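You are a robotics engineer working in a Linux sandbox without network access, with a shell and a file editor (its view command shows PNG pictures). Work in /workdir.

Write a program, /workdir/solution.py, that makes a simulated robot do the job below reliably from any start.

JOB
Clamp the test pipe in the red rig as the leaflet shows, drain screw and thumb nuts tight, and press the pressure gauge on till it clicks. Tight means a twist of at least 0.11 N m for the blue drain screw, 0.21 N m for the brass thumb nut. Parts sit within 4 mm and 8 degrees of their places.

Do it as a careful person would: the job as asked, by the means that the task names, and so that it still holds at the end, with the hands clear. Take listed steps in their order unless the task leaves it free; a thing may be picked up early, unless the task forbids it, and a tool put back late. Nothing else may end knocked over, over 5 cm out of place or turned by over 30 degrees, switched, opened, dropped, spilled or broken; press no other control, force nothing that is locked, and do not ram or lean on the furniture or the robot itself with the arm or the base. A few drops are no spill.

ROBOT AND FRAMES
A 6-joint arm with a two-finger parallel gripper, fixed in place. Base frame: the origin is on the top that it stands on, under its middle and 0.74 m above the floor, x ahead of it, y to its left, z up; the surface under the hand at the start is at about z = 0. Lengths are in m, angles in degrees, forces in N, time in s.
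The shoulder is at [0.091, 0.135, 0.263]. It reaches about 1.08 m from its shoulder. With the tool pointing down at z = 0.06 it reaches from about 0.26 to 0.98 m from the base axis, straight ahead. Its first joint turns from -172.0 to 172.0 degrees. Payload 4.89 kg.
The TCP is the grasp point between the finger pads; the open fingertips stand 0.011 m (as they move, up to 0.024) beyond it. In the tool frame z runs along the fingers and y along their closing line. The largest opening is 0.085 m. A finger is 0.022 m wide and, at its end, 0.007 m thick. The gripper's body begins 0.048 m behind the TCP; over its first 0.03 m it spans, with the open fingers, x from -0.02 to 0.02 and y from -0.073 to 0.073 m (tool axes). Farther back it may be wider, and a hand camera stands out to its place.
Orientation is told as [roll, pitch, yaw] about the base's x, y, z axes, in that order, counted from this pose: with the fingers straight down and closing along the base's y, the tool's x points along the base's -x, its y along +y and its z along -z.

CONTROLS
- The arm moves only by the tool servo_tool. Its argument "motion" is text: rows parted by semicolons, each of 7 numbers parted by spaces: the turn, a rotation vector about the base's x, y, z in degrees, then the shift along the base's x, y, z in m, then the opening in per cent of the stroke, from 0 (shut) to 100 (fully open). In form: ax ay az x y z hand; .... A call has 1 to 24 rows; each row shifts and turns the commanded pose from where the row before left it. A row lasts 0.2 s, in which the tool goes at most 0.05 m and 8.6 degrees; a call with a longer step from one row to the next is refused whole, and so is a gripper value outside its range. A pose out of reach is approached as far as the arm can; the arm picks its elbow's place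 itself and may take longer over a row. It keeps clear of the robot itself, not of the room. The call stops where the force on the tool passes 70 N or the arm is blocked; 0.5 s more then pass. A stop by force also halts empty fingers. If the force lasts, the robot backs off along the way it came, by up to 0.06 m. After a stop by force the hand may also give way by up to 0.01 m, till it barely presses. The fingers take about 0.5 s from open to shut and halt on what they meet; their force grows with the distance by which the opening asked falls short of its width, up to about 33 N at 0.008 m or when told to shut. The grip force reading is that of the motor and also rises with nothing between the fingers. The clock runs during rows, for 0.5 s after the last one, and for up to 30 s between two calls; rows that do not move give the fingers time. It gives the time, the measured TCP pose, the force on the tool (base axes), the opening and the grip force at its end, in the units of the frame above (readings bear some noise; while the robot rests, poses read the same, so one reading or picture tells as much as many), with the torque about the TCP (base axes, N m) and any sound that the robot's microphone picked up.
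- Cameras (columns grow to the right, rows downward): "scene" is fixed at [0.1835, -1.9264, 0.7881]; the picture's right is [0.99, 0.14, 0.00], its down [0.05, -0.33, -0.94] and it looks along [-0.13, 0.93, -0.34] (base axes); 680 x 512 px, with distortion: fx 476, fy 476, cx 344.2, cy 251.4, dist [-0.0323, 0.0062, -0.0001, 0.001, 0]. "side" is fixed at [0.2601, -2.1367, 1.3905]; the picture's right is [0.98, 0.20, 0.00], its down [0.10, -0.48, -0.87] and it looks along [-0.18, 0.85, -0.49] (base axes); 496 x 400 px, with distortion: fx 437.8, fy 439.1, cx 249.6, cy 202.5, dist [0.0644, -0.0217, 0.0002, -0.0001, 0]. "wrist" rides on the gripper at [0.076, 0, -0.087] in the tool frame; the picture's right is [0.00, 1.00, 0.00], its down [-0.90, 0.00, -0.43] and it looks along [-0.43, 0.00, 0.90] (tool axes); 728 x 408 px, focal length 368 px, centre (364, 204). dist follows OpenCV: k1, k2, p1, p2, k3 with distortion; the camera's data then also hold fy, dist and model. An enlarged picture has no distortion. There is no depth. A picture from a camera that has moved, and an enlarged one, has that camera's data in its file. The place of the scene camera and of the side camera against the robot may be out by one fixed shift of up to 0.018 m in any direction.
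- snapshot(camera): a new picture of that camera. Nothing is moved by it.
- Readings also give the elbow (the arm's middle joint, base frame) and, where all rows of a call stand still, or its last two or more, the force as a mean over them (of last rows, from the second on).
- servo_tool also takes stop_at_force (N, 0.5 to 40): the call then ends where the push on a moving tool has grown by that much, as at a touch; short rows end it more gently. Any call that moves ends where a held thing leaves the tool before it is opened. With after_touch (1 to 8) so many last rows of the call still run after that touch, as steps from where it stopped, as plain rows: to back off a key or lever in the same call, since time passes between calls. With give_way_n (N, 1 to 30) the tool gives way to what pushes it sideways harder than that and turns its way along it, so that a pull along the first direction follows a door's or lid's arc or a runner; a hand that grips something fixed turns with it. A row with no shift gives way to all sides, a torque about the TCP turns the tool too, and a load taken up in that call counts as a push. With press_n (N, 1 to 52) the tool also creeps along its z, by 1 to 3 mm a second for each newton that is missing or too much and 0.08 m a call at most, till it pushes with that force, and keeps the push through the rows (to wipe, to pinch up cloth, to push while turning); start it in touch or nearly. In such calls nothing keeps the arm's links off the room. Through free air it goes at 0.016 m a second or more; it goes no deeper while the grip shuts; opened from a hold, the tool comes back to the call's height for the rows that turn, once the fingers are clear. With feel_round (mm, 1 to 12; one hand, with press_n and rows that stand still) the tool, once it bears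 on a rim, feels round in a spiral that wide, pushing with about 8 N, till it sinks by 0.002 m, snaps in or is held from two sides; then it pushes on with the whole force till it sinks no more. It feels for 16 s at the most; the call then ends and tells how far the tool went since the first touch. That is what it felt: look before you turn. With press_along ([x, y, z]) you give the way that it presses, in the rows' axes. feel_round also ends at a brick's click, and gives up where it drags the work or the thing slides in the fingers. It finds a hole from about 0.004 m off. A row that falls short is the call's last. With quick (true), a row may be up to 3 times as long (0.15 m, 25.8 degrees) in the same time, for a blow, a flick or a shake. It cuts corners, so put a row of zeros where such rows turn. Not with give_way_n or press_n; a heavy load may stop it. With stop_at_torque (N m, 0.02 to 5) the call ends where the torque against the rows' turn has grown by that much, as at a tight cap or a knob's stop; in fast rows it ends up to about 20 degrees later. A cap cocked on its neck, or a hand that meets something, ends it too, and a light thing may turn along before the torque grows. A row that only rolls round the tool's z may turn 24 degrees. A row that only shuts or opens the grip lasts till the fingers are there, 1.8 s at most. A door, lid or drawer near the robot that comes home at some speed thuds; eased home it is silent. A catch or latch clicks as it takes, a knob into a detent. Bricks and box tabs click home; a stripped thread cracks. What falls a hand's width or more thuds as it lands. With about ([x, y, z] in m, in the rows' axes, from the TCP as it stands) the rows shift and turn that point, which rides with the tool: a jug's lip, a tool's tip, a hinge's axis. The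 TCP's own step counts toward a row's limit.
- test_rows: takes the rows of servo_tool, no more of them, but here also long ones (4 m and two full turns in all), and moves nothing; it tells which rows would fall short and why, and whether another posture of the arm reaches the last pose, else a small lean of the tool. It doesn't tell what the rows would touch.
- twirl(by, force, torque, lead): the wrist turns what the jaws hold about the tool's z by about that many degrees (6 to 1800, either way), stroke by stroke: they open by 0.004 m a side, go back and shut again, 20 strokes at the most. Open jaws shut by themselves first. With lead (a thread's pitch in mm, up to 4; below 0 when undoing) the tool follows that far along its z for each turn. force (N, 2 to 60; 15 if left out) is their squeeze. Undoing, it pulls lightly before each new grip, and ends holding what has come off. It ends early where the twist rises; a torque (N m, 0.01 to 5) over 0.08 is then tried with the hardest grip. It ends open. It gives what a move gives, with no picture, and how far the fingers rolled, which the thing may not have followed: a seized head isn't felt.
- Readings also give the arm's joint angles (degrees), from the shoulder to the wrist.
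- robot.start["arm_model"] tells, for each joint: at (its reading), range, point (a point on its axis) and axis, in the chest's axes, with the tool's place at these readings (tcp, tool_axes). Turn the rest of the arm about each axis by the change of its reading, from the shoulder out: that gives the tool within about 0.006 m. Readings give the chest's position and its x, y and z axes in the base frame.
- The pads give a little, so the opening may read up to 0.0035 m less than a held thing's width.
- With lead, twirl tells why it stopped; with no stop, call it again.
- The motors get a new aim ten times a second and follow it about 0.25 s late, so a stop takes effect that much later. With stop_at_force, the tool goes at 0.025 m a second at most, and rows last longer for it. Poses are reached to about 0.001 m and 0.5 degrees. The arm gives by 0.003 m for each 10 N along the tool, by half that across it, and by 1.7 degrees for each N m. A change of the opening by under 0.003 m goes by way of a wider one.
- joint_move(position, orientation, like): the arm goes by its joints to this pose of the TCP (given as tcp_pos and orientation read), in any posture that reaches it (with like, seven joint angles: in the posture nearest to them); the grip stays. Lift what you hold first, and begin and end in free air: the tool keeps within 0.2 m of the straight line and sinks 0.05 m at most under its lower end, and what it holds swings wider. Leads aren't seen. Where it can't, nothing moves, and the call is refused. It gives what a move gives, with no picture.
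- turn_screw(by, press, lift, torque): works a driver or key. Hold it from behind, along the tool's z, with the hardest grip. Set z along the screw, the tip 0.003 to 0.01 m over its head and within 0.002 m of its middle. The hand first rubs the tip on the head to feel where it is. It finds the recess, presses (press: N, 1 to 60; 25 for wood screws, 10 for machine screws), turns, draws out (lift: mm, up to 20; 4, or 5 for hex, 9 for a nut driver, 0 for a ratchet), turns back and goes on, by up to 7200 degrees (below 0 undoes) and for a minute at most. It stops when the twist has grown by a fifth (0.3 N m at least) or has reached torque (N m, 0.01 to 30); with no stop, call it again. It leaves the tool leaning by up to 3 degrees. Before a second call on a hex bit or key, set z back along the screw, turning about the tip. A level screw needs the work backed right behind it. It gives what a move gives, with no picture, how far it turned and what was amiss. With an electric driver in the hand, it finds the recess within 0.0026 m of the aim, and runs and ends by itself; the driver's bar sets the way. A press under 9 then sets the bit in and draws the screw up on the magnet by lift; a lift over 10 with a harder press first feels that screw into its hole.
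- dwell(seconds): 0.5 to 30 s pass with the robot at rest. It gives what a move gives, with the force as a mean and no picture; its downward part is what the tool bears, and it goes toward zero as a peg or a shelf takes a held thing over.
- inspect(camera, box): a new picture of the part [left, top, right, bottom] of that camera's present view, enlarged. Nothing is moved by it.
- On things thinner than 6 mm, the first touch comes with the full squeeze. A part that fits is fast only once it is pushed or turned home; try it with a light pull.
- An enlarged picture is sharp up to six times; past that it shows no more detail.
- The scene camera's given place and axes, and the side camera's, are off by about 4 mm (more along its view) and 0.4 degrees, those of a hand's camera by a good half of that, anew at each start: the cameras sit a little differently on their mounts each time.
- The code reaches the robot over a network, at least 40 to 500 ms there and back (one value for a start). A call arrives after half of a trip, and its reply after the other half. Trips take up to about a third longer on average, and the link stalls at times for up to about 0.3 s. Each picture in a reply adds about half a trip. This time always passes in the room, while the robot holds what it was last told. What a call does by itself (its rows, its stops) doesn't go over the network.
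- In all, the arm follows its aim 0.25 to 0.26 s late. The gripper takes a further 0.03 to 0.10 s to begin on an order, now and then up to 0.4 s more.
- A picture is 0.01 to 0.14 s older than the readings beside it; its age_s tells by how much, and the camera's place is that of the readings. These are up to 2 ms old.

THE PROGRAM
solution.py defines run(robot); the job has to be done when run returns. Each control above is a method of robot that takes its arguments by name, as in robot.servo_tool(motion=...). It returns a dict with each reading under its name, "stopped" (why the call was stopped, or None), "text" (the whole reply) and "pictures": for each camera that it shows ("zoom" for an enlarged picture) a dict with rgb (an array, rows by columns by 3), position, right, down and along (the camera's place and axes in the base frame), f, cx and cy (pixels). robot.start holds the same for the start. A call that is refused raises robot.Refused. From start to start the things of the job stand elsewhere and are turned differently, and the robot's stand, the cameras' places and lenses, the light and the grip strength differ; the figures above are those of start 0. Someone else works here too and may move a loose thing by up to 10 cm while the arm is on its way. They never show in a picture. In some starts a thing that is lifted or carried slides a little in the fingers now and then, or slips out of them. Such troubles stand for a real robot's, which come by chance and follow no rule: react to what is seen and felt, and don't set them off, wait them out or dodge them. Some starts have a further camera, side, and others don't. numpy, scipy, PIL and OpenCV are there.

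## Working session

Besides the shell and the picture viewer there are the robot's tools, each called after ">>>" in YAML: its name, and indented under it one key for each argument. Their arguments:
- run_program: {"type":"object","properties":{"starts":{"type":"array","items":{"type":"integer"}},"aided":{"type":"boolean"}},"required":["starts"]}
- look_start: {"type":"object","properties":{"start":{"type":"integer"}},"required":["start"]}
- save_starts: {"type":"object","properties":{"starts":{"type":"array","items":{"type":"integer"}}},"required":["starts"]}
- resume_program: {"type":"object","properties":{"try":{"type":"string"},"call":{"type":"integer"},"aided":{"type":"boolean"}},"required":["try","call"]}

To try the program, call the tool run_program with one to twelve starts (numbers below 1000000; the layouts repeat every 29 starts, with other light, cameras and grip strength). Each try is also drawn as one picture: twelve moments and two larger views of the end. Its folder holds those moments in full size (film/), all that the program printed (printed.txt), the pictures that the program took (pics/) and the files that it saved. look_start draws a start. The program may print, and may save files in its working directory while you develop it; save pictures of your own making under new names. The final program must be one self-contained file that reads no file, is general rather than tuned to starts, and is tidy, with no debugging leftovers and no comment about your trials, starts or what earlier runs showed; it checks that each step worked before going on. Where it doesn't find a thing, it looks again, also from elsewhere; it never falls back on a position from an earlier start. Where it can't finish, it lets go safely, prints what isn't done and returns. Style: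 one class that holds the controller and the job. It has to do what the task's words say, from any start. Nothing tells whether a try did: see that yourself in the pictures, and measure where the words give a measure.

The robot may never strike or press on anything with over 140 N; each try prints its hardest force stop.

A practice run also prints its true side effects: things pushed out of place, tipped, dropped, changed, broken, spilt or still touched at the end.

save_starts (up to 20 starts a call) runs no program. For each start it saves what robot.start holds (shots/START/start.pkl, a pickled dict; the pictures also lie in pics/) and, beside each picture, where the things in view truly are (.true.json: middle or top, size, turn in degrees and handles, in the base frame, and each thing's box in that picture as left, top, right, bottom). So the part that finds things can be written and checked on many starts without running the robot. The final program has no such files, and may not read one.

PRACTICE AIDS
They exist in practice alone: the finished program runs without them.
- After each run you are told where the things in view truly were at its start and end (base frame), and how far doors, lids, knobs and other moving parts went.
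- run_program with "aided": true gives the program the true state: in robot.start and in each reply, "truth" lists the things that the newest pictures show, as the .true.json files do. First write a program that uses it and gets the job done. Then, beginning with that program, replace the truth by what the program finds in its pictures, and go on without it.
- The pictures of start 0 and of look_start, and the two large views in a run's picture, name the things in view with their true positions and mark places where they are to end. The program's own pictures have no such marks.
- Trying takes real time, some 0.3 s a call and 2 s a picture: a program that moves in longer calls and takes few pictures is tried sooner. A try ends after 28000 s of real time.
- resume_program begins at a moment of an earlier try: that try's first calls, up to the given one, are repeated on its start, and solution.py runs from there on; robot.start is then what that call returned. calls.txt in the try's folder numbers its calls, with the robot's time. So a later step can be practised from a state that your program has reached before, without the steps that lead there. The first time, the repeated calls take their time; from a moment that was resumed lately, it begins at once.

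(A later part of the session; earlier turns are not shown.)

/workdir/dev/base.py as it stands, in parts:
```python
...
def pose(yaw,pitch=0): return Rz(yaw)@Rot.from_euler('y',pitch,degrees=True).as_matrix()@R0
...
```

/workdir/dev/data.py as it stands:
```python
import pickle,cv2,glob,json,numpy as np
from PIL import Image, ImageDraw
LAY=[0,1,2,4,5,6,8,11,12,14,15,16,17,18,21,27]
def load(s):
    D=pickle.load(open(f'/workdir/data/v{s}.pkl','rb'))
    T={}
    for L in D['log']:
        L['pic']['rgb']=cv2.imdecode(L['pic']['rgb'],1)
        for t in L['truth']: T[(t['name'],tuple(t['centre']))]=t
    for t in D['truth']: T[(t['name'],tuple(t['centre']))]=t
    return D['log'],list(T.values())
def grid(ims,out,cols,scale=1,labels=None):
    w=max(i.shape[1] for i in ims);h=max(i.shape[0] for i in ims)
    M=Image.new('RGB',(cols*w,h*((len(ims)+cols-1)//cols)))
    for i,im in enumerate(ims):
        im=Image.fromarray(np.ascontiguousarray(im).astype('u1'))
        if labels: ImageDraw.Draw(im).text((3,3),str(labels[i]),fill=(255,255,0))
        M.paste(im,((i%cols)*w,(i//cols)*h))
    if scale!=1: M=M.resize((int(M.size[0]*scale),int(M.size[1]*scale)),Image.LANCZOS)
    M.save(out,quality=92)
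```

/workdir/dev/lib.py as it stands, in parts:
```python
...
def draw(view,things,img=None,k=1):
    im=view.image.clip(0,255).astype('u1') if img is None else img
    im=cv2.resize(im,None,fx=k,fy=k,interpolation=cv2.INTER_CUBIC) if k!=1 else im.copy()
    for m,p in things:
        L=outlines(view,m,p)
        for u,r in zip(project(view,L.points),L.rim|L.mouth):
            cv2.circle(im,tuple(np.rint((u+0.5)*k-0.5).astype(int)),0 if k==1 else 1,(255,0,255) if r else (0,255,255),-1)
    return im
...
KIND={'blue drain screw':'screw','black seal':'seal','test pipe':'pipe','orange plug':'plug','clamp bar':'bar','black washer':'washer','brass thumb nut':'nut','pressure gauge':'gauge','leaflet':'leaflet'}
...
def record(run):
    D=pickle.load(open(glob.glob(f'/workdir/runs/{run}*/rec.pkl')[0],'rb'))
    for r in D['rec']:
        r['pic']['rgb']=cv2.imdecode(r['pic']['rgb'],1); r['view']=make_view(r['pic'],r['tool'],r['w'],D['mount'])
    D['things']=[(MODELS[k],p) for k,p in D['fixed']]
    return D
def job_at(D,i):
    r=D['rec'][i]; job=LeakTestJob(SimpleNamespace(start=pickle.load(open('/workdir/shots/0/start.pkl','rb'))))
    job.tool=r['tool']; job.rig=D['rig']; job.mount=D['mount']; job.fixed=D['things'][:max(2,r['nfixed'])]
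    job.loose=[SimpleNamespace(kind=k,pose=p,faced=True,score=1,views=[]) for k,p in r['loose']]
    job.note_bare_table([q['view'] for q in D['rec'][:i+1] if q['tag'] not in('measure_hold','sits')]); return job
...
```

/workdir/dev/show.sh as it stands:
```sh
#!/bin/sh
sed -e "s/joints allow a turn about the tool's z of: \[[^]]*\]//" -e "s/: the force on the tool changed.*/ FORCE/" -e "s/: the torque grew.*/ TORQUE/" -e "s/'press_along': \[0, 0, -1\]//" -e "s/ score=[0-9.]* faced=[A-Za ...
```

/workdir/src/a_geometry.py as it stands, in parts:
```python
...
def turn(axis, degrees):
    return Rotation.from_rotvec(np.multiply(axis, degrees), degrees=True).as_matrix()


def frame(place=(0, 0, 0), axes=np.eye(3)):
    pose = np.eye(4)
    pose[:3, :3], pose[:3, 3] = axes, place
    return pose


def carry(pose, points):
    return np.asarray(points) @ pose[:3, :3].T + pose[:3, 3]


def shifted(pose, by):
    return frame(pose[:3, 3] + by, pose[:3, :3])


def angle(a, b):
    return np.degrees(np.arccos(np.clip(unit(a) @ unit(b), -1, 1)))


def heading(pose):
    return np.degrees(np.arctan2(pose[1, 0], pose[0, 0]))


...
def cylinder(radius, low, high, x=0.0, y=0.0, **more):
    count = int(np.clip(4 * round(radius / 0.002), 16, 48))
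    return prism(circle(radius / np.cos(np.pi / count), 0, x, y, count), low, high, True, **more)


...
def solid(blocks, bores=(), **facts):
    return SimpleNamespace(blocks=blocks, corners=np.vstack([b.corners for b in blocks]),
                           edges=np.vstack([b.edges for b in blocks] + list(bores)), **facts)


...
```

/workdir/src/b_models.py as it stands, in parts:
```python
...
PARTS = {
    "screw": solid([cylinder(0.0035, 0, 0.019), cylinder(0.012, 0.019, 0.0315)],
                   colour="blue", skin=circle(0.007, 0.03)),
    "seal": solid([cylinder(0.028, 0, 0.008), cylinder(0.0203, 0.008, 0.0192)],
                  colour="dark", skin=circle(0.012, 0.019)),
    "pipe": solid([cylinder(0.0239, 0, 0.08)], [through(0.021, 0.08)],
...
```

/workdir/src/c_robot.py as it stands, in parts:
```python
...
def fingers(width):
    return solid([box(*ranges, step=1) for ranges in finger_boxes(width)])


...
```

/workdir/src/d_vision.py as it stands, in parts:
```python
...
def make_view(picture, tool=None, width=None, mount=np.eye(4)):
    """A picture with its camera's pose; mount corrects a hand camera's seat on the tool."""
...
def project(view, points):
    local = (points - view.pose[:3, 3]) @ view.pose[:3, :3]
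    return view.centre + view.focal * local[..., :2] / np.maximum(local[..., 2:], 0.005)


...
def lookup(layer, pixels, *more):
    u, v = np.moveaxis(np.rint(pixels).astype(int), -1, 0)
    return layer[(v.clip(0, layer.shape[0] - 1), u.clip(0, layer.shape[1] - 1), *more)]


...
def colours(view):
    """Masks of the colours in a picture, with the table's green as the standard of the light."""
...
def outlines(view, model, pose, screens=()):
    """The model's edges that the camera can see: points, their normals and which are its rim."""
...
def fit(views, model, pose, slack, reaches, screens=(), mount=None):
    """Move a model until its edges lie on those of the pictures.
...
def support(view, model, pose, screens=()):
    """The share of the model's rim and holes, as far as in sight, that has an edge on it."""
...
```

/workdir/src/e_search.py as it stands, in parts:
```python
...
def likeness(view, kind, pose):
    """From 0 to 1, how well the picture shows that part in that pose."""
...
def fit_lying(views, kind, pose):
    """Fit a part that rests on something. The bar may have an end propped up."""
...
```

```bash
cd /workdir; dev/show.sh runs/020_start6/log.txt | sed -n '260,283p' | cut -c1-220; echo; dev/show.sh runs/020_start4/log.txt | grep -A22 "^.feed {bar}" | head -28 | cut -c1-220
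```

```text
.feed {bar} (396.8 -481.1 112.0)y-45 t0.0
 #135 t306 servo21 (419.8 -498.7 197.4) u170.9 o [-0.2 -0.1 -45.1] j -21.6 F [0.16 -0.24 -1.88] T [-0.03 -0.02 -0.04] w39.8 g23
..measure_hold
 #136 look 23 measure_hold
..=> measure_hold None in tool (27.7 -0.1 26.9) tilt -0.2 seen 1.00 base (400.2 -479.2 170.5)y-45 t0.2 TRUE [((400.0 -479.0 171.0) -45.0 0)] cpu26
 #137 t307 servo1 (415.9 -501.0 180.9) u154.0 o [-0.1 -0.1 -45.4] j -21.8 F [0.4 -0.5 -1.7] T [-0.04 -0.01 -0.02] w39.8 g23
 #138 t309 servo15 {stop_at_force: 8} (414.7 -501.9 176.2) u149.3 o [0.3 0.0 -45.4] j -22.1 F [1.3 2.4 -2.2] T [-0.01 -0.09 -0.17] w39.8 g24 stopped in row 5 FORCE
 #139 t312 servo12 {press_n: 6 give_way_n: 2 } (414.6 -501.9 175.3) u148.2 o [0.2 -0.5 -45.3] j -22.2 F [0.42 1.06 3.75] T [-0.12 -0.16 -0.08] w39.8 g23
 #140 t316 servo12 {press_n: 8 feel_round: 3 } (416.5 -501.2 150.9) u126.4 o [-0.3 4.7 -44.1] j -22.2 F [1.12 0.12 1.38] T [0.03 0.02 0.01] w39.8 g24 the tool went since the first touch: [0.0022 0.0007 -0.0244] stopped i
 #141 t317 servo1 (417.0 -502.5 194.5) u170.0 o [-0.3 4.6 -44.0] j -22.2 F [0.3 -0.2 -1.6] T [-0.06 -0.02 -0.01] w39.8 g23
..!! feed RuntimeError("the bar doesnt slide in")
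.!! fit_part RuntimeError("the bar doesnt slide in")
fit_part {bar}
.feed {bar} (396.8 -481.1 112.0)y-45 t0.0
 #142 t319 servo5 (415.1 -499.9 197.3) u170.2 o [0.1 -0.5 -45.1] j -22.2 F [0.23 0.11 -1.93] T [-0.02 -0.08 0.02] w39.8 g24
..measure_hold
 #143 look 24 measure_hold
..=> measure_hold None in tool (26.9 -0.3 28.5) tilt 4.8 seen 1.00 base (396.1 -481.2 168.6)y-45 t5.3 TRUE [((395.0 -480.0 168.0) -45.0 5)] cpu26
 #144 t320 servo1 (419.1 -501.9 181.2) u155.1 o [-0.4 4.9 -44.6] j -21.4 F [0.4 0.3 -2.6] T [-0.03 -0.04 0.03] w39.8 g24
 #145 t324 servo15 {stop_at_force: 8} (417.7 -502.4 138.3) u112.1 o [-0.3 4.7 -45.2] j -21.1 F [0.0 -0.2 1.0] T [-0.04 -0.02 0.03] w39.8 g23
.let_go
 #146 t324 servo1 (417.7 -502.4 138.3) o [-0.3 4.7 -45.2] j -21.1 F [-0.11 -0.22 0.05] T [-0.03 -0.02 0.01] w53.5 g0
 #147 t326 servo2 (419.8 -501.5 207.4) o [-0.3 4.7 -45.1] j -20.9 F [-0.3 -0.3 -0.1] T [-0.03 -0.03 0.02] w53.5 g0
 #148 t327 servo1 (419.8 -501.6 207.1) o [-0.3 4.7 -45.1] j -20.9 F [0.01 0.01 -0.15] T [0.0 0.01 0.02] w85.3 g0

.feed {bar} (573.2 -303.8 112.0)y-45 t0.0
 #129 t289 servo22 (571.9 -305.4 192.1) u167.9 o [-0.4 -0.1 -45.1] j 1.4 F [-0.66 -0.04 -1.57] T [0.03 0.0 0.01] w39.8 g39
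..measure_hold
 #130 look 23 measure_hold
..=> measure_hold None in tool (0.3 0.1 23.9) tilt 0.2 seen 1.00 base (571.7 -305.2 168.2)y-45 t0.6 TRUE [((571.0 -305.0 168.0) -45.0 0)] cpu23
 #131 t290 servo1 (574.2 -302.6 180.3) u156.4 o [0.4 0.0 -45.0] j 1.4 F [0.6 -0.5 -1.3] T [-0.03 -0.01 0.01] w39.8 g39
 #132 t292 servo16 {stop_at_force: 8} (574.5 -302.7 174.6) u150.7 o [0.3 0.0 -45.0] j 1.5 F [-0.1 -0.8 -1.0] T [0.0 0.01 0.01] w39.8 g39 stopped in row 4 FORCE
 #133 t295 servo12 {press_n: 6 give_way_n: 2 } (574.8 -302.6 174.5) u150.6 o [0.3 -0.2 -45.0] j 1.5 F [-0.19 0.18 3.94] T [0.11 0.2 0.01] w39.8 g39
 #134 t300 servo12 {press_n: 8 feel_round: 3 } (574.6 -304.3 149.1) u125.2 o [-0.1 2.0 -45.0] j 1.4 F [0.08 -0.39 2.21] T [-0.07 -0.08 0.0] w39.8 g39 the tool went since the first touch: [0.0 -0.0018 -0.0256] stopped in 
 #135 t301 servo1 (573.9 -302.9 193.8) u169.9 o [-0.1 2.1 -45.0] j 1.5 F [0.1 -0.2 -1.4] T [0.02 0.02 -0.03] w39.8 g39
..!! feed RuntimeError("the bar doesnt slide in")
.!! fit_part RuntimeError("the bar doesnt slide in")
fit_part {bar}
.feed {bar} (573.2 -303.8 112.0)y-45 t0.0
 #136 t302 servo5 (574.1 -304.7 193.6) u169.7 o [-0.1 0.3 -45.0] j 1.4 F [-0.22 0.1 -1.69] T [0.0 0.04 0.01] w39.8 g38
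..measure_hold
 #137 look 24 measure_hold
..=> measure_hold None in tool (0.2 0.3 24.0) tilt 1.9 seen 0.99 base (574.0 -304.3 169.6)y-45 t1.6 TRUE [((573.0 -304.0 170.0) -45.0 1)] cpu23
 #138 t304 servo1 (574.3 -303.6 178.8) u154.9 o [0.3 1.7 -44.9] j 1.3 F [0.7 -0.9 -2.1] T [-0.02 -0.01 0.02] w39.8 g38
 #139 t307 servo15 {stop_at_force: 8} (573.9 -306.7 136.2) u112.3 o [0.3 2.0 -45.0] j 1.1 F [-1.6 3.6 1.5] T [0.02 0.01 0.02] w39.8 g39
.let_go
 #140 t309 servo1 (573.8 -306.6 136.5) o [0.3 1.9 -45.0] j 1.1 F [-0.01 0.35 -0.52] T [-0.03 0.01 -0.02] w54.3 g0
 #141 t310 servo2 (574.6 -304.1 205.0) o [0.3 1.9 -45.0] j 1.3 F [-0.5 0.7 -0.6] T [-0.04 -0.01 0.02] w54.3 g0
 #142 t311 servo1 (574.6 -304.4 205.6) o [-0.1 2.2 -45.0] j 1.5 F [-0.17 -0.08 -0.24] T [-0.02 0.0 -0.01] w85.0 g0
.sits {bar} (573.2 -303.8 112.0)y-45 t0.0
 #143 look 25 sits
.=> sits (573.2 -305.0 112.0)y-45 t0.2 seen 0.98 TRUE [((573.0 -305.0 112.0) -45.0 0)] cpu23
fit_part {washer}
```

```bash
cd /workdir; dev/show.sh runs/020_start1/log.txt | sed -n '/^fit_part {gauge/,$p' | cut -c1-200 | head -60; dev/show.sh runs/020_start1/log.txt | tail -8 | cut -c1-400;  dev/show.sh runs/020_start1/log.txt | grep -E "!!|=> twist" | cut -c1-100 | tr '\n' ' '
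```

```text
fit_part {gauge}
.fetch gauge [1]
..face_gauge {gauge (414.6 -372.7 0.4)y61 t0.0}
 #529 t954 servo23 (530.0 -421.3 136.0) o [40.7 61.7 27.3] j -30.0 F [0.5 0.3 -0.4] T [-0.01 0.0 0.01] w85.5 g0
 #530 look 36 look_at
 #531 t960 servo24 (383.5 -384.2 212.8) o [21.9 5.7 -67.0] j -9.5 F [-0.2 1.0 0.2] T [-0.01 -0.03 0.0] w85.5 g0
 #532 t963 servo15 (304.9 -346.6 151.9) o [49.9 23.3 -104.9] j 1.6 F [-0.2 0.2 -0.1] T [0.01 0.01 -0.03] w85.5 g0
 #533 look 37 look_at
..=> face_gauge None {gauge (414.6 -372.7 0.4)y-119 t0.0} cpu41
..choose_hold {gauge (414.6 -372.7 0.4)y-119 t0.0} [1] [0]
..=> choose_hold {(0.0 0.0 62.1)y180 t0.0 lean=0 offset=0 cost=0.139 direct=True} cpu42
 #534 t967 servo14 (415.3 -372.9 133.2) o [-0.1 -0.2 -118.9] j 57.6 F [0.0 0.3 0.4] T [-0.01 -0.02 0.0] w85.5 g0
..confirm {gauge (414.6 -372.7 0.4)y-119 t0.0}
 #535 look 38 confirm
...remember [1] [1]
...=> remember False cpu42
...search gauge (414.6 -372.7 0.4)
 #536 t972 servo18 (466.7 -435.2 236.8) o [-2.5 37.5 -56.3] j -1.6 F [0.03 -0.11 0.24] T [-0.03 -0.02 -0.03] w85.5 g0
 #537 look 39 look_at
 #538 t975 servo10 (365.8 -339.3 243.1) o [8.5 7.1 -69.1] j -0.7 F [-0.44 0.08 -0.11] T [0.02 -0.01 -0.01] w85.5 g0
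 #539 look 40 look_at
....remember [2] [1]
....=> remember False cpu44
 #540 t979 servo10 (499.7 -421.6 237.1) o [-3.1 37.6 -56.8] j 1.0 F [-0.7 0.1 0.8] T [0.01 -0.01 -0.01] w85.5 g0
 #541 look 41 look_at
 #542 t982 servo10 (392.4 -330.2 243.3) o [9.6 7.7 -68.8] j 2.0 F [-0.58 0.14 0.08] T [0.01 -0.05 0.0] w85.5 g0
 #543 look 42 look_at
....remember [2] [1]
....=> remember False cpu45
 #544 t986 servo10 (359.7 -278.7 237.1) o [-3.5 37.4 -57.1] j -1.6 F [-0.2 0.0 1.3] T [0.01 -0.01 -0.01] w85.5 g0
 #545 look 43 look_at
 #546 t990 servo19 (227.7 -189.6 236.0) o [20.2 18.6 -108.0] j 0.2 F [-0.2 -0.4 0.3] T [-0.01 0.02 -0.02] w85.5 g0
 #547 look 44 look_at
....remember [2] [1]
....=> remember False cpu47
 #548 t996 servo16 (610.3 -565.8 240.9) o [-13.1 28.5 -121.5] j 53.2 F [0.31 0.21 0.84] T [-0.02 0.0 0.02] w85.5 g0
 #549 look 45 look_at
 #550 t999 servo14 (541.7 -468.3 244.5) o [4.0 6.3 -54.5] j -2.6 F [0.18 -0.04 0.07] T [0.02 -0.03 -0.01] w85.5 g0
 #551 look 46 look_at
....remember [2] [1]
....=> remember False cpu48
 #552 t1004 servo13 (234.3 -666.6 237.6) o [-2.3 37.0 -86.4] j 0.4 F [0.3 0.2 0.2] T [0.02 0.0 0.01] w85.5 g0
 #553 look 47 look_at
 #554 t1007 servo10 (191.4 -532.3 242.5) o [8.9 7.6 -99.0] j 4.4 F [-0.08 0.25 0.0] T [-0.02 -0.01 0.03] w85.5 g0
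 #555 look 48 look_at
....remember [2] [1]
....=> remember False cpu49
 #556 t1010 servo9 (73.4 -527.8 237.4) o [-3.1 37.4 -102.0] j 0.1 F [-0.7 1.0 0.2] T [0.01 -0.02 0.04] w85.5 g0
 #557 look 49 look_at
 #558 t1012 servo10 (62.4 -409.7 242.4) o [6.8 11.9 -110.7] j -2.0 F [1.4 0.1 -0.4] T [-0.02 0.0 0.01] w85.5 g0 out of reach approached as far as the arm can: row 8 (row 8: the arm would meet the robo
 #559 look 50 look_at
....remember [2] [1]
....=> remember False cpu50
 #560 t1017 servo16 (350.3 -778.4 244.3) o [-12.6 21.8 -179.5] j 89.4 F [0.72 0.07 0.31] T [0.0 -0.01 0.02] w85.5 g0
 #561 look 51 look_at
 #562 t1022 servo18 (328.7 -678.8 244.5) o [6.3 6.4 -84.4] j 3.2 F [-0.5 -0.6 0.3] T [-0.03 0.03 0.02] w85.5 g0
 #563 look 52 look_at
....remember [2] [1]
....=> remember False cpu51
 #564 t1027 servo18 (215.8 -137.6 238.1) o [-7.9 35.7 -74.8] j 2.0 F [0.7 0.2 -0.6] T [-0.02 -0.01 0.02] w85.5 g0
 #569 t1049 servo24 (199.5 -77.6 238.5) o [-0.6 18.0 -65.6] j -10.3 F [0.2 -0.1 -0.3] T [0.0 0.01 -0.04] w85.5 g0
 #570 t1054 servo24 (198.1 -77.0 237.3) o [-0.1 17.4 -66.0] j -11.3 F [1.2 -0.5 -0.4] T [0.03 0.0 0.01] w85.5 g0
 #571 t1055 servo24 (198.1 -76.9 237.3) o [-0.1 17.4 -66.0] j -11.3 F [-0.4 0.3 -0.4] T [-0.02 -0.05 0.0] w85.5 g0 out of reach approached as far as the arm can: row 1 (row 1: the arm would meet the robots body; short by 0.014 m and 6.0 degrees)
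 #572 REFUSED servo_tool row 1 steps farther than a row can; nothing moved {motion: -11.288836 -3.787018 -10.406382 -0.014473 0.024909 0.000800 100.000000;-0.248442 -0.064627 -0.787254 -0.000358 0.000480 0.000000 100.000000;-0.248561 -0.061246 -0.864524 -0.000359 0.000478 0.000000 100.000000;-0.248582 -0.057265 -0.956513 -0.000361 0.000476 0.000000 100.000000;-0.248485 -0.052449 -1.068464 -0.00036
....!! search Refused(row 1 steps farther than a row can; nothing moved)
...!! confirm Refused(row 1 steps farther than a row can; nothing moved)
..!! fetch Refused(row 1 steps farther than a row can; nothing moved)
.!! fit_part Refused(row 1 steps farther than a row can; nothing moved)
.=> twist 0.200 cpu17 .=> twist 0.165 cpu35 .=> twist 0.205 cpu35 .=> twist 0.200 cpu35 .=> twist 0.335 cpu36 .=> twist 0.000 cpu36 .=> twist 0.310 cpu36 .=> twist 0.000 cpu36 .=> twist 0.000 cpu36 .=> twist 0.140 cpu37 .=> twist 0.125 cpu37 .=> twist 0.315 cpu37 .=> twist 0.000 cpu37 .=> twist 0.000 cpu38 .=> twist 0.190 cpu38 .=> twist 0.135 cpu38 .=> twist 0.140 cpu38 .!! tighten RuntimeError("the nut doesnt get tight") .=> twist 0.180 cpu39 .=> twist 0.175 cpu39 .=> twist 0.185 cpu40 .=> twist 0.160 cpu40 .=> twist 0.325 cpu40 .=> twist 0.150 cpu40 .=> twist 0.305 cpu40 .=> twist 0.310 cpu41 ....!! search Refused(row 1 steps farther than a row can; nothing moved) ...!! confirm Refused(row 1 steps farther than a row can; nothing moved) ..!! fetch Refused(row 1 steps farther than a row can; nothing moved) .!! fit_part Refused(row 1 steps farther than a row can; nothing moved) 
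```

```bash
cd /workdir; export OMP_NUM_THREADS=1 OPENBLAS_NUM_THREADS=1; cat > dev/t11.py <<'E'
from lib import *
D=record('020_start1/'[:-1]+'') if False else None
import pickle
def rec(name):
    D=pickle.load(open(f'/workdir/runs/{name}/rec.pkl','rb'))
    for r in D['rec']:
        r['pic']['rgb']=cv2.imdecode(r['pic']['rgb'],1); r['view']=make_view(r['pic'],r['tool'],r['w'],D['mount'])
    return D
D=rec('020_start1'); ims=[]
for i in (36,37,38,40):
    r=D['rec'][i]; v=r['view']; t=[t for t in r['truth'] if t['name']=='pressure gauge'][0]; print(t)
    p=[p for k,p in r['loose'] if k=='gauge'] or [p for k,p in D['rec'][38]['loose'] if k=='gauge']; p=p[0]
    q=fit_lying([v],'gauge',p); print(i,q[:3,3],heading(q),likeness(v,'gauge',q),support(v,PARTS['gauge'],q),lookup(colours(v)['metal'],project(v,carry(q,PARTS['gauge'].skin))).mean(), lookup(v.balanced,project(v,carry(q,PARTS['gauge'].skin))).round())
    c=project(v,carry(q,[0.04*Z]))[0].astype(int); im=draw(v,[(PARTS['gauge'],q)],k=2); im=cv2.copyMakeBorder(im,300,300,300,300,0)
    ims.append(im[2*c[1]+100:2*c[1]+500,2*c[0]+100:2*c[0]+500])
cv2.imwrite('/workdir/view/a.png',np.hstack(ims)[...,::-1])
E
sed -i "s#glob.glob(f'/workdir/runs/{run}\*/rec.pkl')\[0\]#f'/workdir/runs/{run}/rec.pkl'#" dev/lib.py; cd dev; python3 t11.py
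```

```text
{'name': 'pressure gauge', 'centre': [0.411, -0.371, 0.043], 'size': [0.05, 0.024, 0.077], 'yaw': -120.0, 'tilt': 0, 'foot_top_z': [0.004, 0.081]}
36 [ 0.413  -0.3725  0.0006] 63.068206995072536 0.09964346031150309 0.2465753424657534 0.5 [[121. 121. 118.]
 [ 95.  97.  92.]
 [112. 111. 107.]
 [115. 110. 106.]
 [ 97.  93.  87.]
 [ 90.  85.  82.]
 [ 88.  83.  79.]
 [144. 139. 138.]]
{'name': 'pressure gauge', 'centre': [0.411, -0.371, 0.043], 'size': [0.05, 0.024, 0.077], 'yaw': -120.0, 'tilt': 0, 'foot_top_z': [0.004, 0.081]}
37 [ 0.4126 -0.3728  0.0026] 61.047703208311795 0.5715425032839182 0.8493150684931506 0.75 [[144. 144. 142.]
 [223. 226. 226.]
 [222. 227. 226.]
 [108. 105. 100.]
 [140. 140. 138.]
 [224. 229. 226.]
 [224. 228. 226.]
 [109. 105. 100.]]
{'name': 'pressure gauge', 'centre': [0.411, -0.371, 0.043], 'size': [0.05, 0.024, 0.077], 'yaw': -120.0, 'tilt': 0, 'foot_top_z': [0.004, 0.081]}
38 [ 0.4117 -0.3725  0.0004] -119.60548490626987 0.24402006172839502 0.42592592592592593 0.75 [[202. 198. 193.]
 [102. 101.  99.]
 [109. 107. 106.]
 [ 85.  77.  72.]
 [182. 177. 171.]
 [120. 119. 119.]
 [127. 126. 126.]
 [ 92.  83.  77.]]
{'name': 'pressure gauge', 'centre': [0.411, -0.371, 0.043], 'size': [0.05, 0.024, 0.077], 'yaw': -120.0, 'tilt': 0, 'foot_top_z': [0.004, 0.081]}
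40 [ 0.4117 -0.3731  0.0011] -121.29119446296508 0.7024852071005917 0.8615384615384616 1.0 [[129. 124. 121.]
 [234. 233. 236.]
 [246. 244. 247.]
 [109. 103. 102.]
 [137. 133. 131.]
 [240. 238. 242.]
 [246. 244. 247.]
 [110. 106. 104.]]
```

View /workdir/view/a.png

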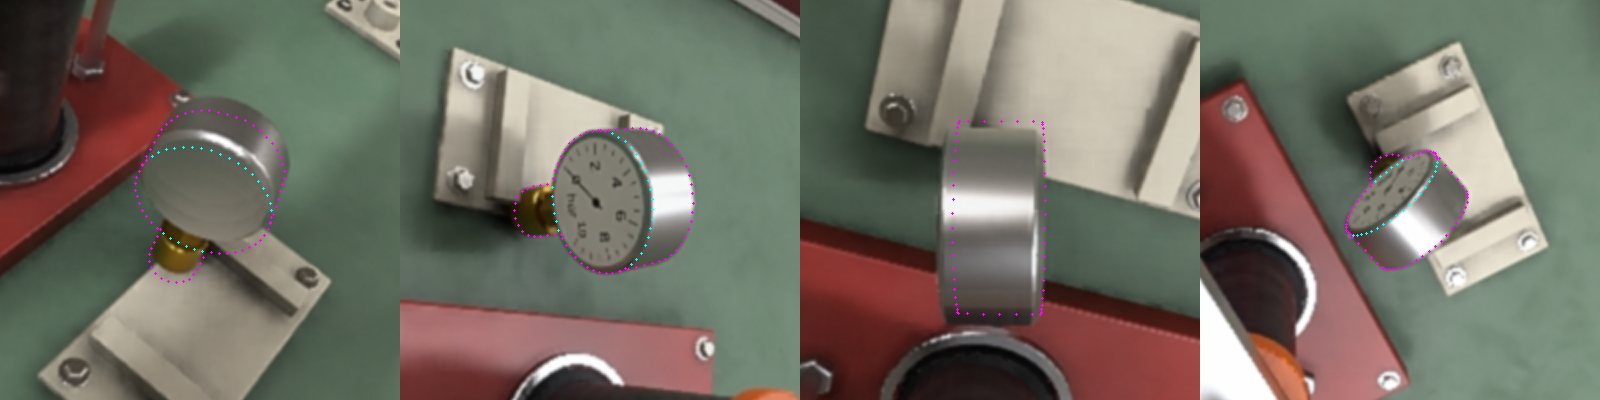

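```bash
cd /workdir; export OMP_NUM_THREADS=1 OPENBLAS_NUM_THREADS=1; dev/show.sh runs/020_start2/log.txt | sed -n '/^fit_part {bar/,$p' | cut -c1-200 | head -12; cat > dev/t12.py <<'E'
from lib import *
D=record('020_start2'); print([(i,r['tag']) for i,r in enumerate(D['rec'])][-6:])
print([t for t in D['truth'] if 'bar' in t['name']], D['rig'][:3,3],heading(D['rig']))
job=job_at(D,len(D['rec'])-1); job.fixed=D['things']; bar=[p for p in job.loose if p.kind=='bar']; print([(b.pose[:3,3],heading(b.pose),angle(b.pose[:3,2],Z)) for b in bar])
a=draw(D['rec'][0]['view'],[(PARTS['bar'],b.pose) for b in bar]); b=draw(D['rec'][2]['view'],[(PARTS['bar'],b.pose) for b in bar])
E=record('020_start5'); r=E['rec'][10]; v=r['view']; c=draw(v,[(PARTS['screw'],r['tool']@np.linalg.inv(r['held'][1]))],k=2)[300:708,364:1092]
F=record('020_start6'); r=[r for r in F['rec'] if r['tag']=='measure_hold'][0]; v=r['view']; d=draw(v,[(PARTS['screw'],r['tool']@np.linalg.inv(r['held'][1]))],k=2)[300:708,364:1092]
cv2.imwrite('/workdir/view/a.png',np.vstack([np.hstack([a,b]),np.hstack([c,d])])[...,::-1])
E
cd dev; python3 t12.py
```

```text
fit_part {bar}
.fetch bar [2]
..choose_hold {bar (478.4 -383.9 14.5)y127 t13.8} [2] [0]
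...!! choose_hold RuntimeError(the hand has no room to grip the bar)
..!! fetch RuntimeError(the hand has no room to grip the bar)
.!! fit_part RuntimeError(the hand has no room to grip the bar)
fit_part {bar}
.fetch bar [2]
..choose_hold {bar (478.4 -383.9 14.5)y127 t13.8} [2] [0]
...!! choose_hold RuntimeError(the hand has no room to grip the bar)
..!! fetch RuntimeError(the hand has no room to grip the bar)
.!! fit_part RuntimeError(the hand has no room to grip the bar)
[(15, 'confirm'), (16, 'measure_hold'), (17, 'sits'), (18, 'confirm'), (19, 'measure_hold'), (20, 'sits')]
[{'name': 'clamp bar', 'centre': [0.482, -0.386, 0.015], 'size': [0.15, 0.04, 0.012], 'yaw': -53.0, 'tilt': 17, 'foot_top_z': [0.0, 0.03]}] [ 0.3963 -0.4098 -0.    ] -45.02126312948927
[(array([ 0.4784, -0.3839,  0.0145]), np.float64(127.46867297852098), np.float64(13.838889685686029))]
```

View /workdir/view/a.png

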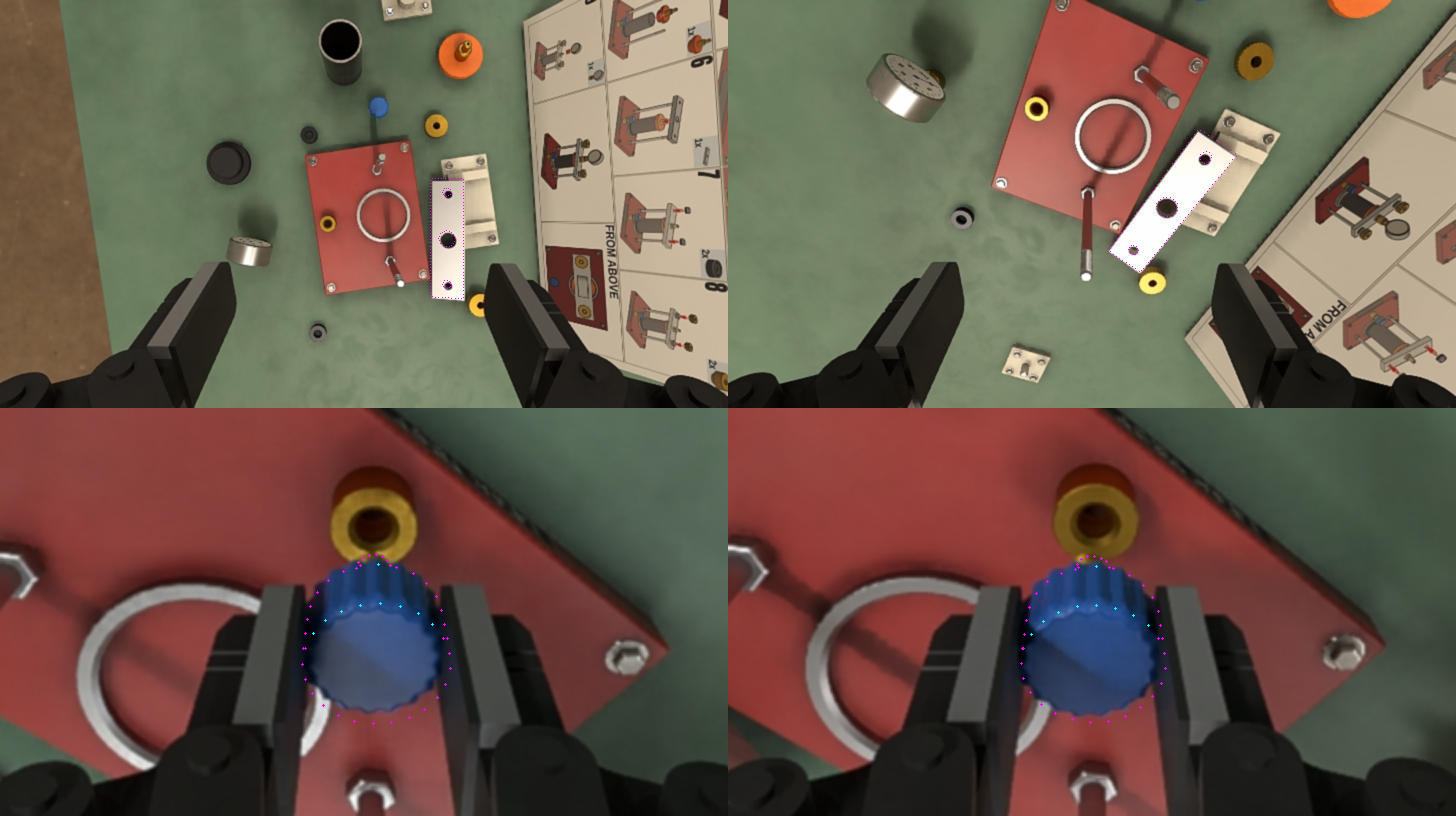

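```bash
cd /workdir; export OMP_NUM_THREADS=1 OPENBLAS_NUM_THREADS=1; cat > dev/mk_hand.py <<'E'
from lib import *
out=[]
for f in sorted(glob.glob('/workdir/runs/0[12][0-9]_start*/rec.pkl')):
    name=f.split('/')[-2]
    try: D=record(name)
    except Exception as e: continue
    for i,r in enumerate(D['rec']):
        if r['tag']!='measure_hold' or not r['truth']: continue
        kind,hp=r['held']; est=r['tool']@np.linalg.inv(hp)
        ts=[t for t in r['truth'] if KIND.get(t['name'])==kind]
        if not ts: continue
        t=min(ts,key=lambda t:np.linalg.norm(np.array(t['centre'])-est[:3,3]))
        out.append(dict(name=name,i=i,kind=kind,hp=hp,t=t,tool=r['tool'],w=r['w'],pic=r['pic'],mount=D['mount']))
pickle.dump(out,open('/workdir/data/hand.pkl','wb')); print(len(out))
for o in out:
    est=o['tool']@np.linalg.inv(o['hp']); c=carry(est,Z*o['t']['size'][2]/2); d=(np.array(o['t']['centre'])-c)@o['tool'][:3,:3]*1e3
    o['d']=d
from collections import defaultdict
g=defaultdict(list)
for o in out: g[o['kind']].append(o)
for k,v in g.items(): print(k,v[0]['t']['size'],' '.join('%s(%.1f,%.1f,%.1f t%d)'%(o['name'][9:],*o['d'],o['t']['tilt']) for o in v))
E
cd dev; python3 mk_hand.py
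```

```text
99
screw [0.025, 0.025, 0.033] 0(0.4,0.4,0.1 t0) 3(0.7,0.1,-0.1 t0) 0(1.1,0.3,-0.5 t0) 1(0.6,0.3,1.0 t2) 12(0.1,0.2,1.4 t0) 16(-0.2,-0.3,1.1 t0) 17(1.8,-0.4,-1.4 t2) 2(-0.4,-0.5,1.0 t2) 21(0.5,0.6,1.4 t0) 3(0.8,0.4,-0.3 t1) 4(-0.1,-0.2,-1.0 t1) 5(-1.3,0.5,4.3 t1) 6(-0.6,-0.1,2.1 t0) 8(0.1,-0.0,0.9 t2)
seal [0.056, 0.056, 0.02] 0(0.3,0.4,-0.5 t0) 3(0.3,-0.2,-0.4 t0) 0(0.8,0.2,-1.1 t0) 1(-1.0,0.3,-0.3 t0) 12(-0.4,-0.2,0.1 t1) 16(0.7,0.1,-0.6 t0) 17(0.8,-0.2,-1.1 t0) 2(0.6,-0.1,-0.1 t1) 21(-0.1,-0.3,-1.0 t0) 3(0.3,-0.2,-0.2 t0) 4(0.3,0.1,-0.2 t1) 6(0.4,-0.1,-1.0 t0)
pipe [0.048, 0.048, 0.08] 0(-0.5,0.2,-0.3 t0) 3(1.6,-0.1,-1.1 t0) 0(0.2,-0.2,-0.3 t0) 1(0.3,0.4,-0.3 t0) 12(1.0,-0.1,-0.1 t1) 16(-0.5,0.3,-0.2 t0) 17(0.5,-0.3,-0.3 t0) 2(0.2,0.2,-0.0 t0) 21(0.6,-0.3,0.2 t1) 3(1.0,0.0,-0.6 t0) 4(0.6,0.5,0.5 t0) 6(0.8,-0.6,0.0 t0)
plug [0.056, 0.056, 0.052] 0(0.4,-0.3,-0.2 t0) 3(1.0,0.3,-0.4 t0) 0(-1.1,0.2,-0.6 t1) 1(0.5,-0.1,0.4 t0) 12(-0.1,-0.4,-0.8 t0) 16(-1.2,-0.3,0.6 t0) 17(0.8,-0.1,-0.9 t0) 2(0.5,-0.0,0.4 t0) 21(0.5,0.4,-1.8 t1) 3(1.5,0.4,-0.4 t0) 4(0.2,-0.2,-0.2 t1) 6(0.8,-0.1,-0.8 t1)
bar [0.15, 0.04, 0.012] 0(-0.8,0.4,-1.4 t1) 3(0.8,-0.2,-1.4 t1) 0(-0.1,0.5,-0.8 t1) 1(-0.6,-0.1,1.5 t1) 12(-1.3,0.3,0.2 t1) 16(-1.4,-0.2,-1.0 t1) 17(1.1,0.1,-1.8 t1) 21(0.2,-0.1,-1.3 t1) 3(0.1,-0.3,3.4 t1) 4(1.0,-0.2,-0.1 t0) 4(0.8,-0.4,-0.3 t1) 6(-0.3,-0.0,-0.1 t0) 6(0.8,-0.2,2.2 t5)
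washer [0.022, 0.022, 0.008] 0(-0.0,0.1,0.4 t0) 0(0.2,-0.4,1.2 t0) 1(-0.2,0.6,1.2 t0) 1(-0.0,0.1,-0.1 t0) 12(-0.1,-0.3,0.2 t0) 12(-0.9,0.3,-0.4 t0) 16(-0.2,0.0,0.4 t0) 16(-0.8,0.1,-0.9 t1) 17(1.0,0.3,-0.5 t1) 17(-0.5,-0.3,-0.3 t0) 21(0.1,0.2,-0.5 t0) 21(1.1,-0.3,-1.0 t0) 3(-0.4,0.3,-0.2 t0) 3(0.8,-0.3,-0.7 t0) 6(0.4,-0.1,-0.1 t1) 6(0.2,0.1,0.5 t0)
nut [0.03, 0.03, 0.016] 0(0.1,0.2,-0.7 t2) 1(0.6,0.2,-0.2 t1) 1(-0.1,-0.3,-0.6 t1) 12(-0.7,0.5,0.8 t1) 12(0.3,0.2,0.2 t1) 16(-0.6,0.3,-0.3 t0) 16(-0.9,0.5,-0.4 t0) 16(0.0,0.1,-1.6 t1) 17(0.2,0.5,-3.6 t0) 17(1.2,-0.5,-3.0 t2) 21(0.8,-0.0,0.1 t1) 21(0.8,0.3,0.1 t0) 3(1.3,0.5,-0.7 t1) 3(0.1,0.1,-0.4 t1) 6(0.9,-0.0,-0.9 t1) 6(-0.8,0.1,-1.0 t2)
gauge [0.05, 0.024, 0.077] 12(0.2,0.1,0.9 t1) 16(-0.8,0.1,1.4 t1) 21(-0.1,-0.3,0.5 t0) 3(0.8,0.1,8.3 t0)
```

```bash
cd /workdir; export OMP_NUM_THREADS=1 OPENBLAS_NUM_THREADS=1; cat > dev/t13.py <<'E'
from lib import *
H=pickle.load(open('/workdir/data/hand.pkl','rb'))
def hv(o):
    view=make_view(o['pic'],o['tool'],o['w'],o['mount']); view.pose, view.tool = np.linalg.inv(o['tool']) @ view.pose, np.eye(4); view.screens=[(fingers(o['w']),view.tool)]; return view
def est(view,model,prior,down,sx=0.001,sz=0.002,bias=0.01):
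    tries=[fit([view],model,shifted(prior,down*s),(sx,0.0003,sz,0.5,3,0.5),(0.003,0.002,0.001,0.001)) for s in (0,0.003,0.006,0.009)]
    sc=[support(view,model,p)-bias*1e3*abs((p[:3,3]-prior[:3,3])[0]) for p in tries]
    return tries[int(np.argmax(sc))],max(sc)
def test(kind,model,**k):
    res={}
    for sl in (0,0.004,0.008):
        E=[]
        for o in H:
            if o['kind']!=kind: continue
            view=hv(o); prior=np.linalg.inv(o['hp']); c=carry(np.linalg.inv(o['tool']),o['t']['centre']); down=-o['tool'][2,:3]
            if (c-carry(prior,Z*o['t']['size'][2]/2))@down>0.003 and sl: continue
            p,s=est(view,model,shifted(prior,-down*sl),down,**k)
            E.append([*((carry(p,Z*o['t']['size'][2]/2)-c)*1e3),angle(p[:3,2],-down),s])
        E=np.array(E); print(kind,k,sl,'mean',E.mean(0).round(1),'sd',E.std(0).round(1),'max',abs(E).max(0).round(1),'minsup %.2f'%E[:,4].min())
if __name__=='__main__':
    for r,lo,hi in ((0.012,0.019,0.0315),(0.0117,0.0195,0.032),(0.0115,0.020,0.0325),(0.012,0.020,0.0325)):
        print(r,lo,hi); test('screw',solid([cylinder(0.0035,0,lo),cylinder(r,lo,hi)]))
    for k in 'seal pipe plug bar washer nut gauge'.split(): test(k,PARTS[k])
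E
cd dev; python3 t13.py
```

```text
0.012 0.019 0.0315
screw {} 0 mean [-0.9 -0.1  0.9  1.   0.8] sd [0.7 0.3 1.2 0.6 0.1] max [2.2 0.7 4.1 2.4 0.9] minsup 0.54
screw {} 0.004 mean [-0.7 -0.   0.4  1.   0.8] sd [0.9 0.3 1.7 0.7 0.1] max [1.8 0.5 3.1 2.3 0.9] minsup 0.56
screw {} 0.008 mean [-0.4 -0.  -0.1  0.7  0.8] sd [0.9 0.3 1.3 0.5 0.1] max [2.  0.6 2.6 1.7 0.9] minsup 0.60
0.0117 0.0195 0.032
screw {} 0 mean [-0.2 -0.1 -0.   1.   0.8] sd [1.1 0.3 1.5 0.6 0.1] max [2.5 0.7 3.6 1.9 0.9] minsup 0.57
screw {} 0.004 mean [-0.1 -0.  -0.3  1.   0.8] sd [0.8 0.3 1.5 0.5 0.1] max [1.6 0.5 3.6 2.1 0.9] minsup 0.58
screw {} 0.008 mean [ 0.3 -0.  -1.   1.2  0.8] sd [1.  0.3 1.5 0.7 0.1] max [2.  0.5 3.4 2.9 0.9] minsup 0.57
0.0115 0.02 0.0325
screw {} 0 mean [-0.2 -0.1  0.5  0.9  0.8] sd [1.1 0.3 1.9 0.6 0.1] max [3.  0.7 6.4 2.3 0.9] minsup 0.57
screw {} 0.004 mean [ 0.5 -0.  -1.   1.6  0.8] sd [0.8 0.3 1.3 0.6 0.1] max [1.6 0.5 3.4 2.8 0.9] minsup 0.57
screw {} 0.008 mean [ 0.4 -0.  -0.8  1.4  0.8] sd [0.8 0.2 1.4 0.7 0.1] max [1.9 0.4 2.7 2.1 0.9] minsup 0.47
0.012 0.02 0.0325
screw {} 0 mean [-0.5 -0.   1.2  1.1  0.8] sd [1.  0.3 1.5 0.5 0.1] max [2.2 0.6 3.5 2.4 0.9] minsup 0.57
screw {} 0.004 mean [-0.7 -0.   1.2  1.2  0.8] sd [1.  0.3 2.2 0.8 0.1] max [2.2 0.5 4.3 3.  0.9] minsup 0.62
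screw {} 0.008 mean [-0.1 -0.   0.   1.1  0.7] sd [0.9 0.3 1.9 0.6 0.1] max [1.8 0.6 5.  2.  0.9] minsup 0.62
seal {} 0 mean [-0.9 -0.   1.6  0.6  0.9] sd [0.4 0.2 0.7 0.3 0.2] max [1.6 0.5 2.8 1.2 1. ] minsup 0.53
seal {} 0.004 mean [-0.8 -0.   1.3  1.2  0.9] sd [0.4 0.2 0.9 1.1 0.2] max [1.5 0.5 2.4 3.6 1. ] minsup 0.51
seal {} 0.008 mean [-0.5  0.   0.8  1.2  0.8] sd [0.4 0.2 0.9 1.  0.2] max [1.3 0.5 2.2 3.7 1. ] minsup 0.49
pipe {} 0 mean [-0.2  0.   0.1  0.4  1. ] sd [0.3 0.5 0.4 0.2 0. ] max [0.6 0.9 0.7 0.9 1. ] minsup 0.92
pipe {} 0.004 mean [-0.1  0.  -0.   0.4  1. ] sd [0.3 0.5 0.3 0.2 0. ] max [0.7 0.9 0.5 0.9 1. ] minsup 0.94
pipe {} 0.008 mean [-0.1  0.  -0.1  0.4  1. ] sd [0.3 0.5 0.3 0.2 0. ] max [0.7 0.8 0.5 0.9 1. ] minsup 0.94
plug {} 0 mean [-1.  -0.   1.5  0.9  0.9] sd [0.7 0.5 0.9 0.4 0. ] max [2.3 0.9 3.3 1.6 1. ] minsup 0.90
plug {} 0.004 mean [-0.8 -0.   1.   0.8  1. ] sd [0.7 0.5 0.7 0.4 0. ] max [2.1 0.8 1.9 1.7 1. ] minsup 0.91
plug {} 0.008 mean [-0.8 -0.   1.   0.6  0.9] sd [0.7 0.5 0.5 0.2 0. ] max [1.6 0.8 2.  0.9 1. ] minsup 0.91
bar {} 0 mean [-0.2 -0.1  0.3  1.1  1. ] sd [0.6 0.6 0.4 1.2 0. ] max [1.4 1.  0.8 5.1 1. ] minsup 0.99
bar {} 0.004 mean [-0.2 -0.1  0.1  1.1  1. ] sd [0.7 0.6 0.6 1.2 0. ] max [1.4 1.  1.2 4.9 1. ] minsup 1.00
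bar {} 0.008 mean [-0.1 -0.  -0.1  1.1  1. ] sd [0.6 0.6 0.5 1.1 0. ] max [1.3 1.  1.3 4.8 1. ] minsup 0.99
washer {} 0 mean [-0.7 -0.   0.5  0.9  0.8] sd [0.7 0.3 0.7 0.4 0.1] max [2.  0.6 1.4 1.5 1. ] minsup 0.54
washer {} 0.004 mean [-0.6 -0.   0.3  0.9  0.8] sd [0.5 0.3 0.7 0.4 0.1] max [1.8 0.6 1.8 1.6 1. ] minsup 0.63
washer {} 0.008 mean [-0.4 -0.   0.1  0.8  0.8] sd [0.5 0.3 0.5 0.4 0.1] max [1.6 0.6 1.  1.5 1. ] minsup 0.60
nut {} 0 mean [-0.7 -0.1  0.5  0.8  0.9] sd [0.6 0.3 1.  0.7 0. ] max [1.4 0.8 2.9 2.2 1. ] minsup 0.87
nut {} 0.004 mean [-0.7 -0.1  0.5  0.8  0.9] sd [0.7 0.3 1.1 0.6 0. ] max [1.4 0.8 2.6 2.2 1. ] minsup 0.84
nut {} 0.008 mean [-0.5 -0.1  0.2  0.7  0.9] sd [0.6 0.3 1.1 0.6 0. ] max [1.4 0.7 3.2 1.9 1. ] minsup 0.79
gauge {} 0 mean [-1.1  0.4  0.3  0.9  0.8] sd [0.4 0.4 2.5 0.2 0.1] max [1.6 1.  4.2 1.1 0.9] minsup 0.61
gauge {} 0.004 mean [-0.6  0.4 -1.9  0.8  0.8] sd [0.1 0.4 0.6 0.2 0.1] max [0.6 0.9 2.4 1.  0.9] minsup 0.67
gauge {} 0.008 mean [-0.3  0.4 -2.2  0.7  0.8] sd [0.1 0.4 0.6 0.2 0.1] max [0.5 0.9 2.6 0.9 0.9] minsup 0.67
```

```bash
cd /workdir; export OMP_NUM_THREADS=1 OPENBLAS_NUM_THREADS=1; cat > dev/t14.py <<'E'
from lib import *
S=[]
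for f in sorted(glob.glob('/workdir/runs/020_start*/rec.pkl')):
    name=f.split('/')[-2]; D=record(name)
    for i,r in enumerate(D['rec']):
        for t in r['truth'] or []:
            if t['name']=='pressure gauge' and np.linalg.norm(r['view'].pose[:3,3]-t['centre'])<0.3:
                p=frame((*t['centre'][:2],t['centre'][2]-0.0385),turn(Z,t['yaw']))
                if outlines(r['view'],PARTS['gauge'],p).share>0.7 and t['tilt']<1: S.append((name,i,r['tag'],r['view'],p))
print(len(S)); S=S[::2]
def model(q):
    d,a,b,r,cr,ch=q
    return solid([cylinder(cr,0,ch),cylinder(r,-a,b,pose=frame((0,0,d),turn(X,90)))])
def score(q):
    m=model(q); return np.mean([support(v,m,fit([v],m,p,(0.0006,0.0006,0.0004,0.1,0.1,1),(0.002,0.001))) for _,_,_,v,p in S])
q=np.array([0.051,0.0110,0.0110,0.025,0.01,0.026]); print(score([0.05,0.0105,0.0105,0.025,0.01,0.026])); best=score(q); print(best)
for step in (0.001,0.0005):
  for k in range(5):
    for s in (step,-step):
        while True:
            q2=q.copy(); q2[k]+=s; sc=score(q2)
            if sc>best: best,q=sc,q2
            else: break
  print(q,best)
m=model(q); ims=[]
for name,i,tag,v,p in S[:24:2]:
    p=fit([v],m,p,(0.0006,0.0006,0.0004,0.1,0.1,1),(0.002,0.001))
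    c=project(v,carry(p,[0.04*Z]))[0].astype(int); im=cv2.copyMakeBorder(draw(v,[(m,p)],k=2),300,300,300,300,0)
    ims.append(im[2*c[1]+160:2*c[1]+440,2*c[0]+160:2*c[0]+440])
cv2.imwrite('/workdir/view/a.png',np.vstack([np.hstack(ims[:6]),np.hstack(ims[6:12])])[...,::-1])
E
cd dev; time python3 t14.py
```

```text
37
0.7664889095169884
0.8182064124354255
[0.051 0.01  0.011 0.025 0.01  0.026] 0.8236623272381143
[0.0515 0.0095 0.011  0.025  0.01   0.026 ] 0.836909852424277Traceback (most recent call last):
  File "/workdir/dev/t14.py", line 30, in <module>
    cv2.imwrite('/workdir/view/a.png',np.vstack([np.hstack(ims[:6]),np.hstack(ims[6:12])])[...,::-1])
                                      ~~~~~~~~~^^^^^^^^^^^^^^^^^^^^^^^^^^^^^^^^^^^^^^^^^^^
    return _nx.concatenate(arrs, 0, dtype=dtype, casting=casting)
           ~~~~~~~~~~~~~~~^^^^^^^^^^^^^^^^^^^^^^^^^^^^^^^^^^^^^^^
ValueError: all the input array dimensions except for the concatenation axis must match exactly, but along dimension 1, the array at index 0 has size 1680 and the array at index 1 has size 1120

real	0m7.127s
user	0m6.693s
sys	0m0.443s
```

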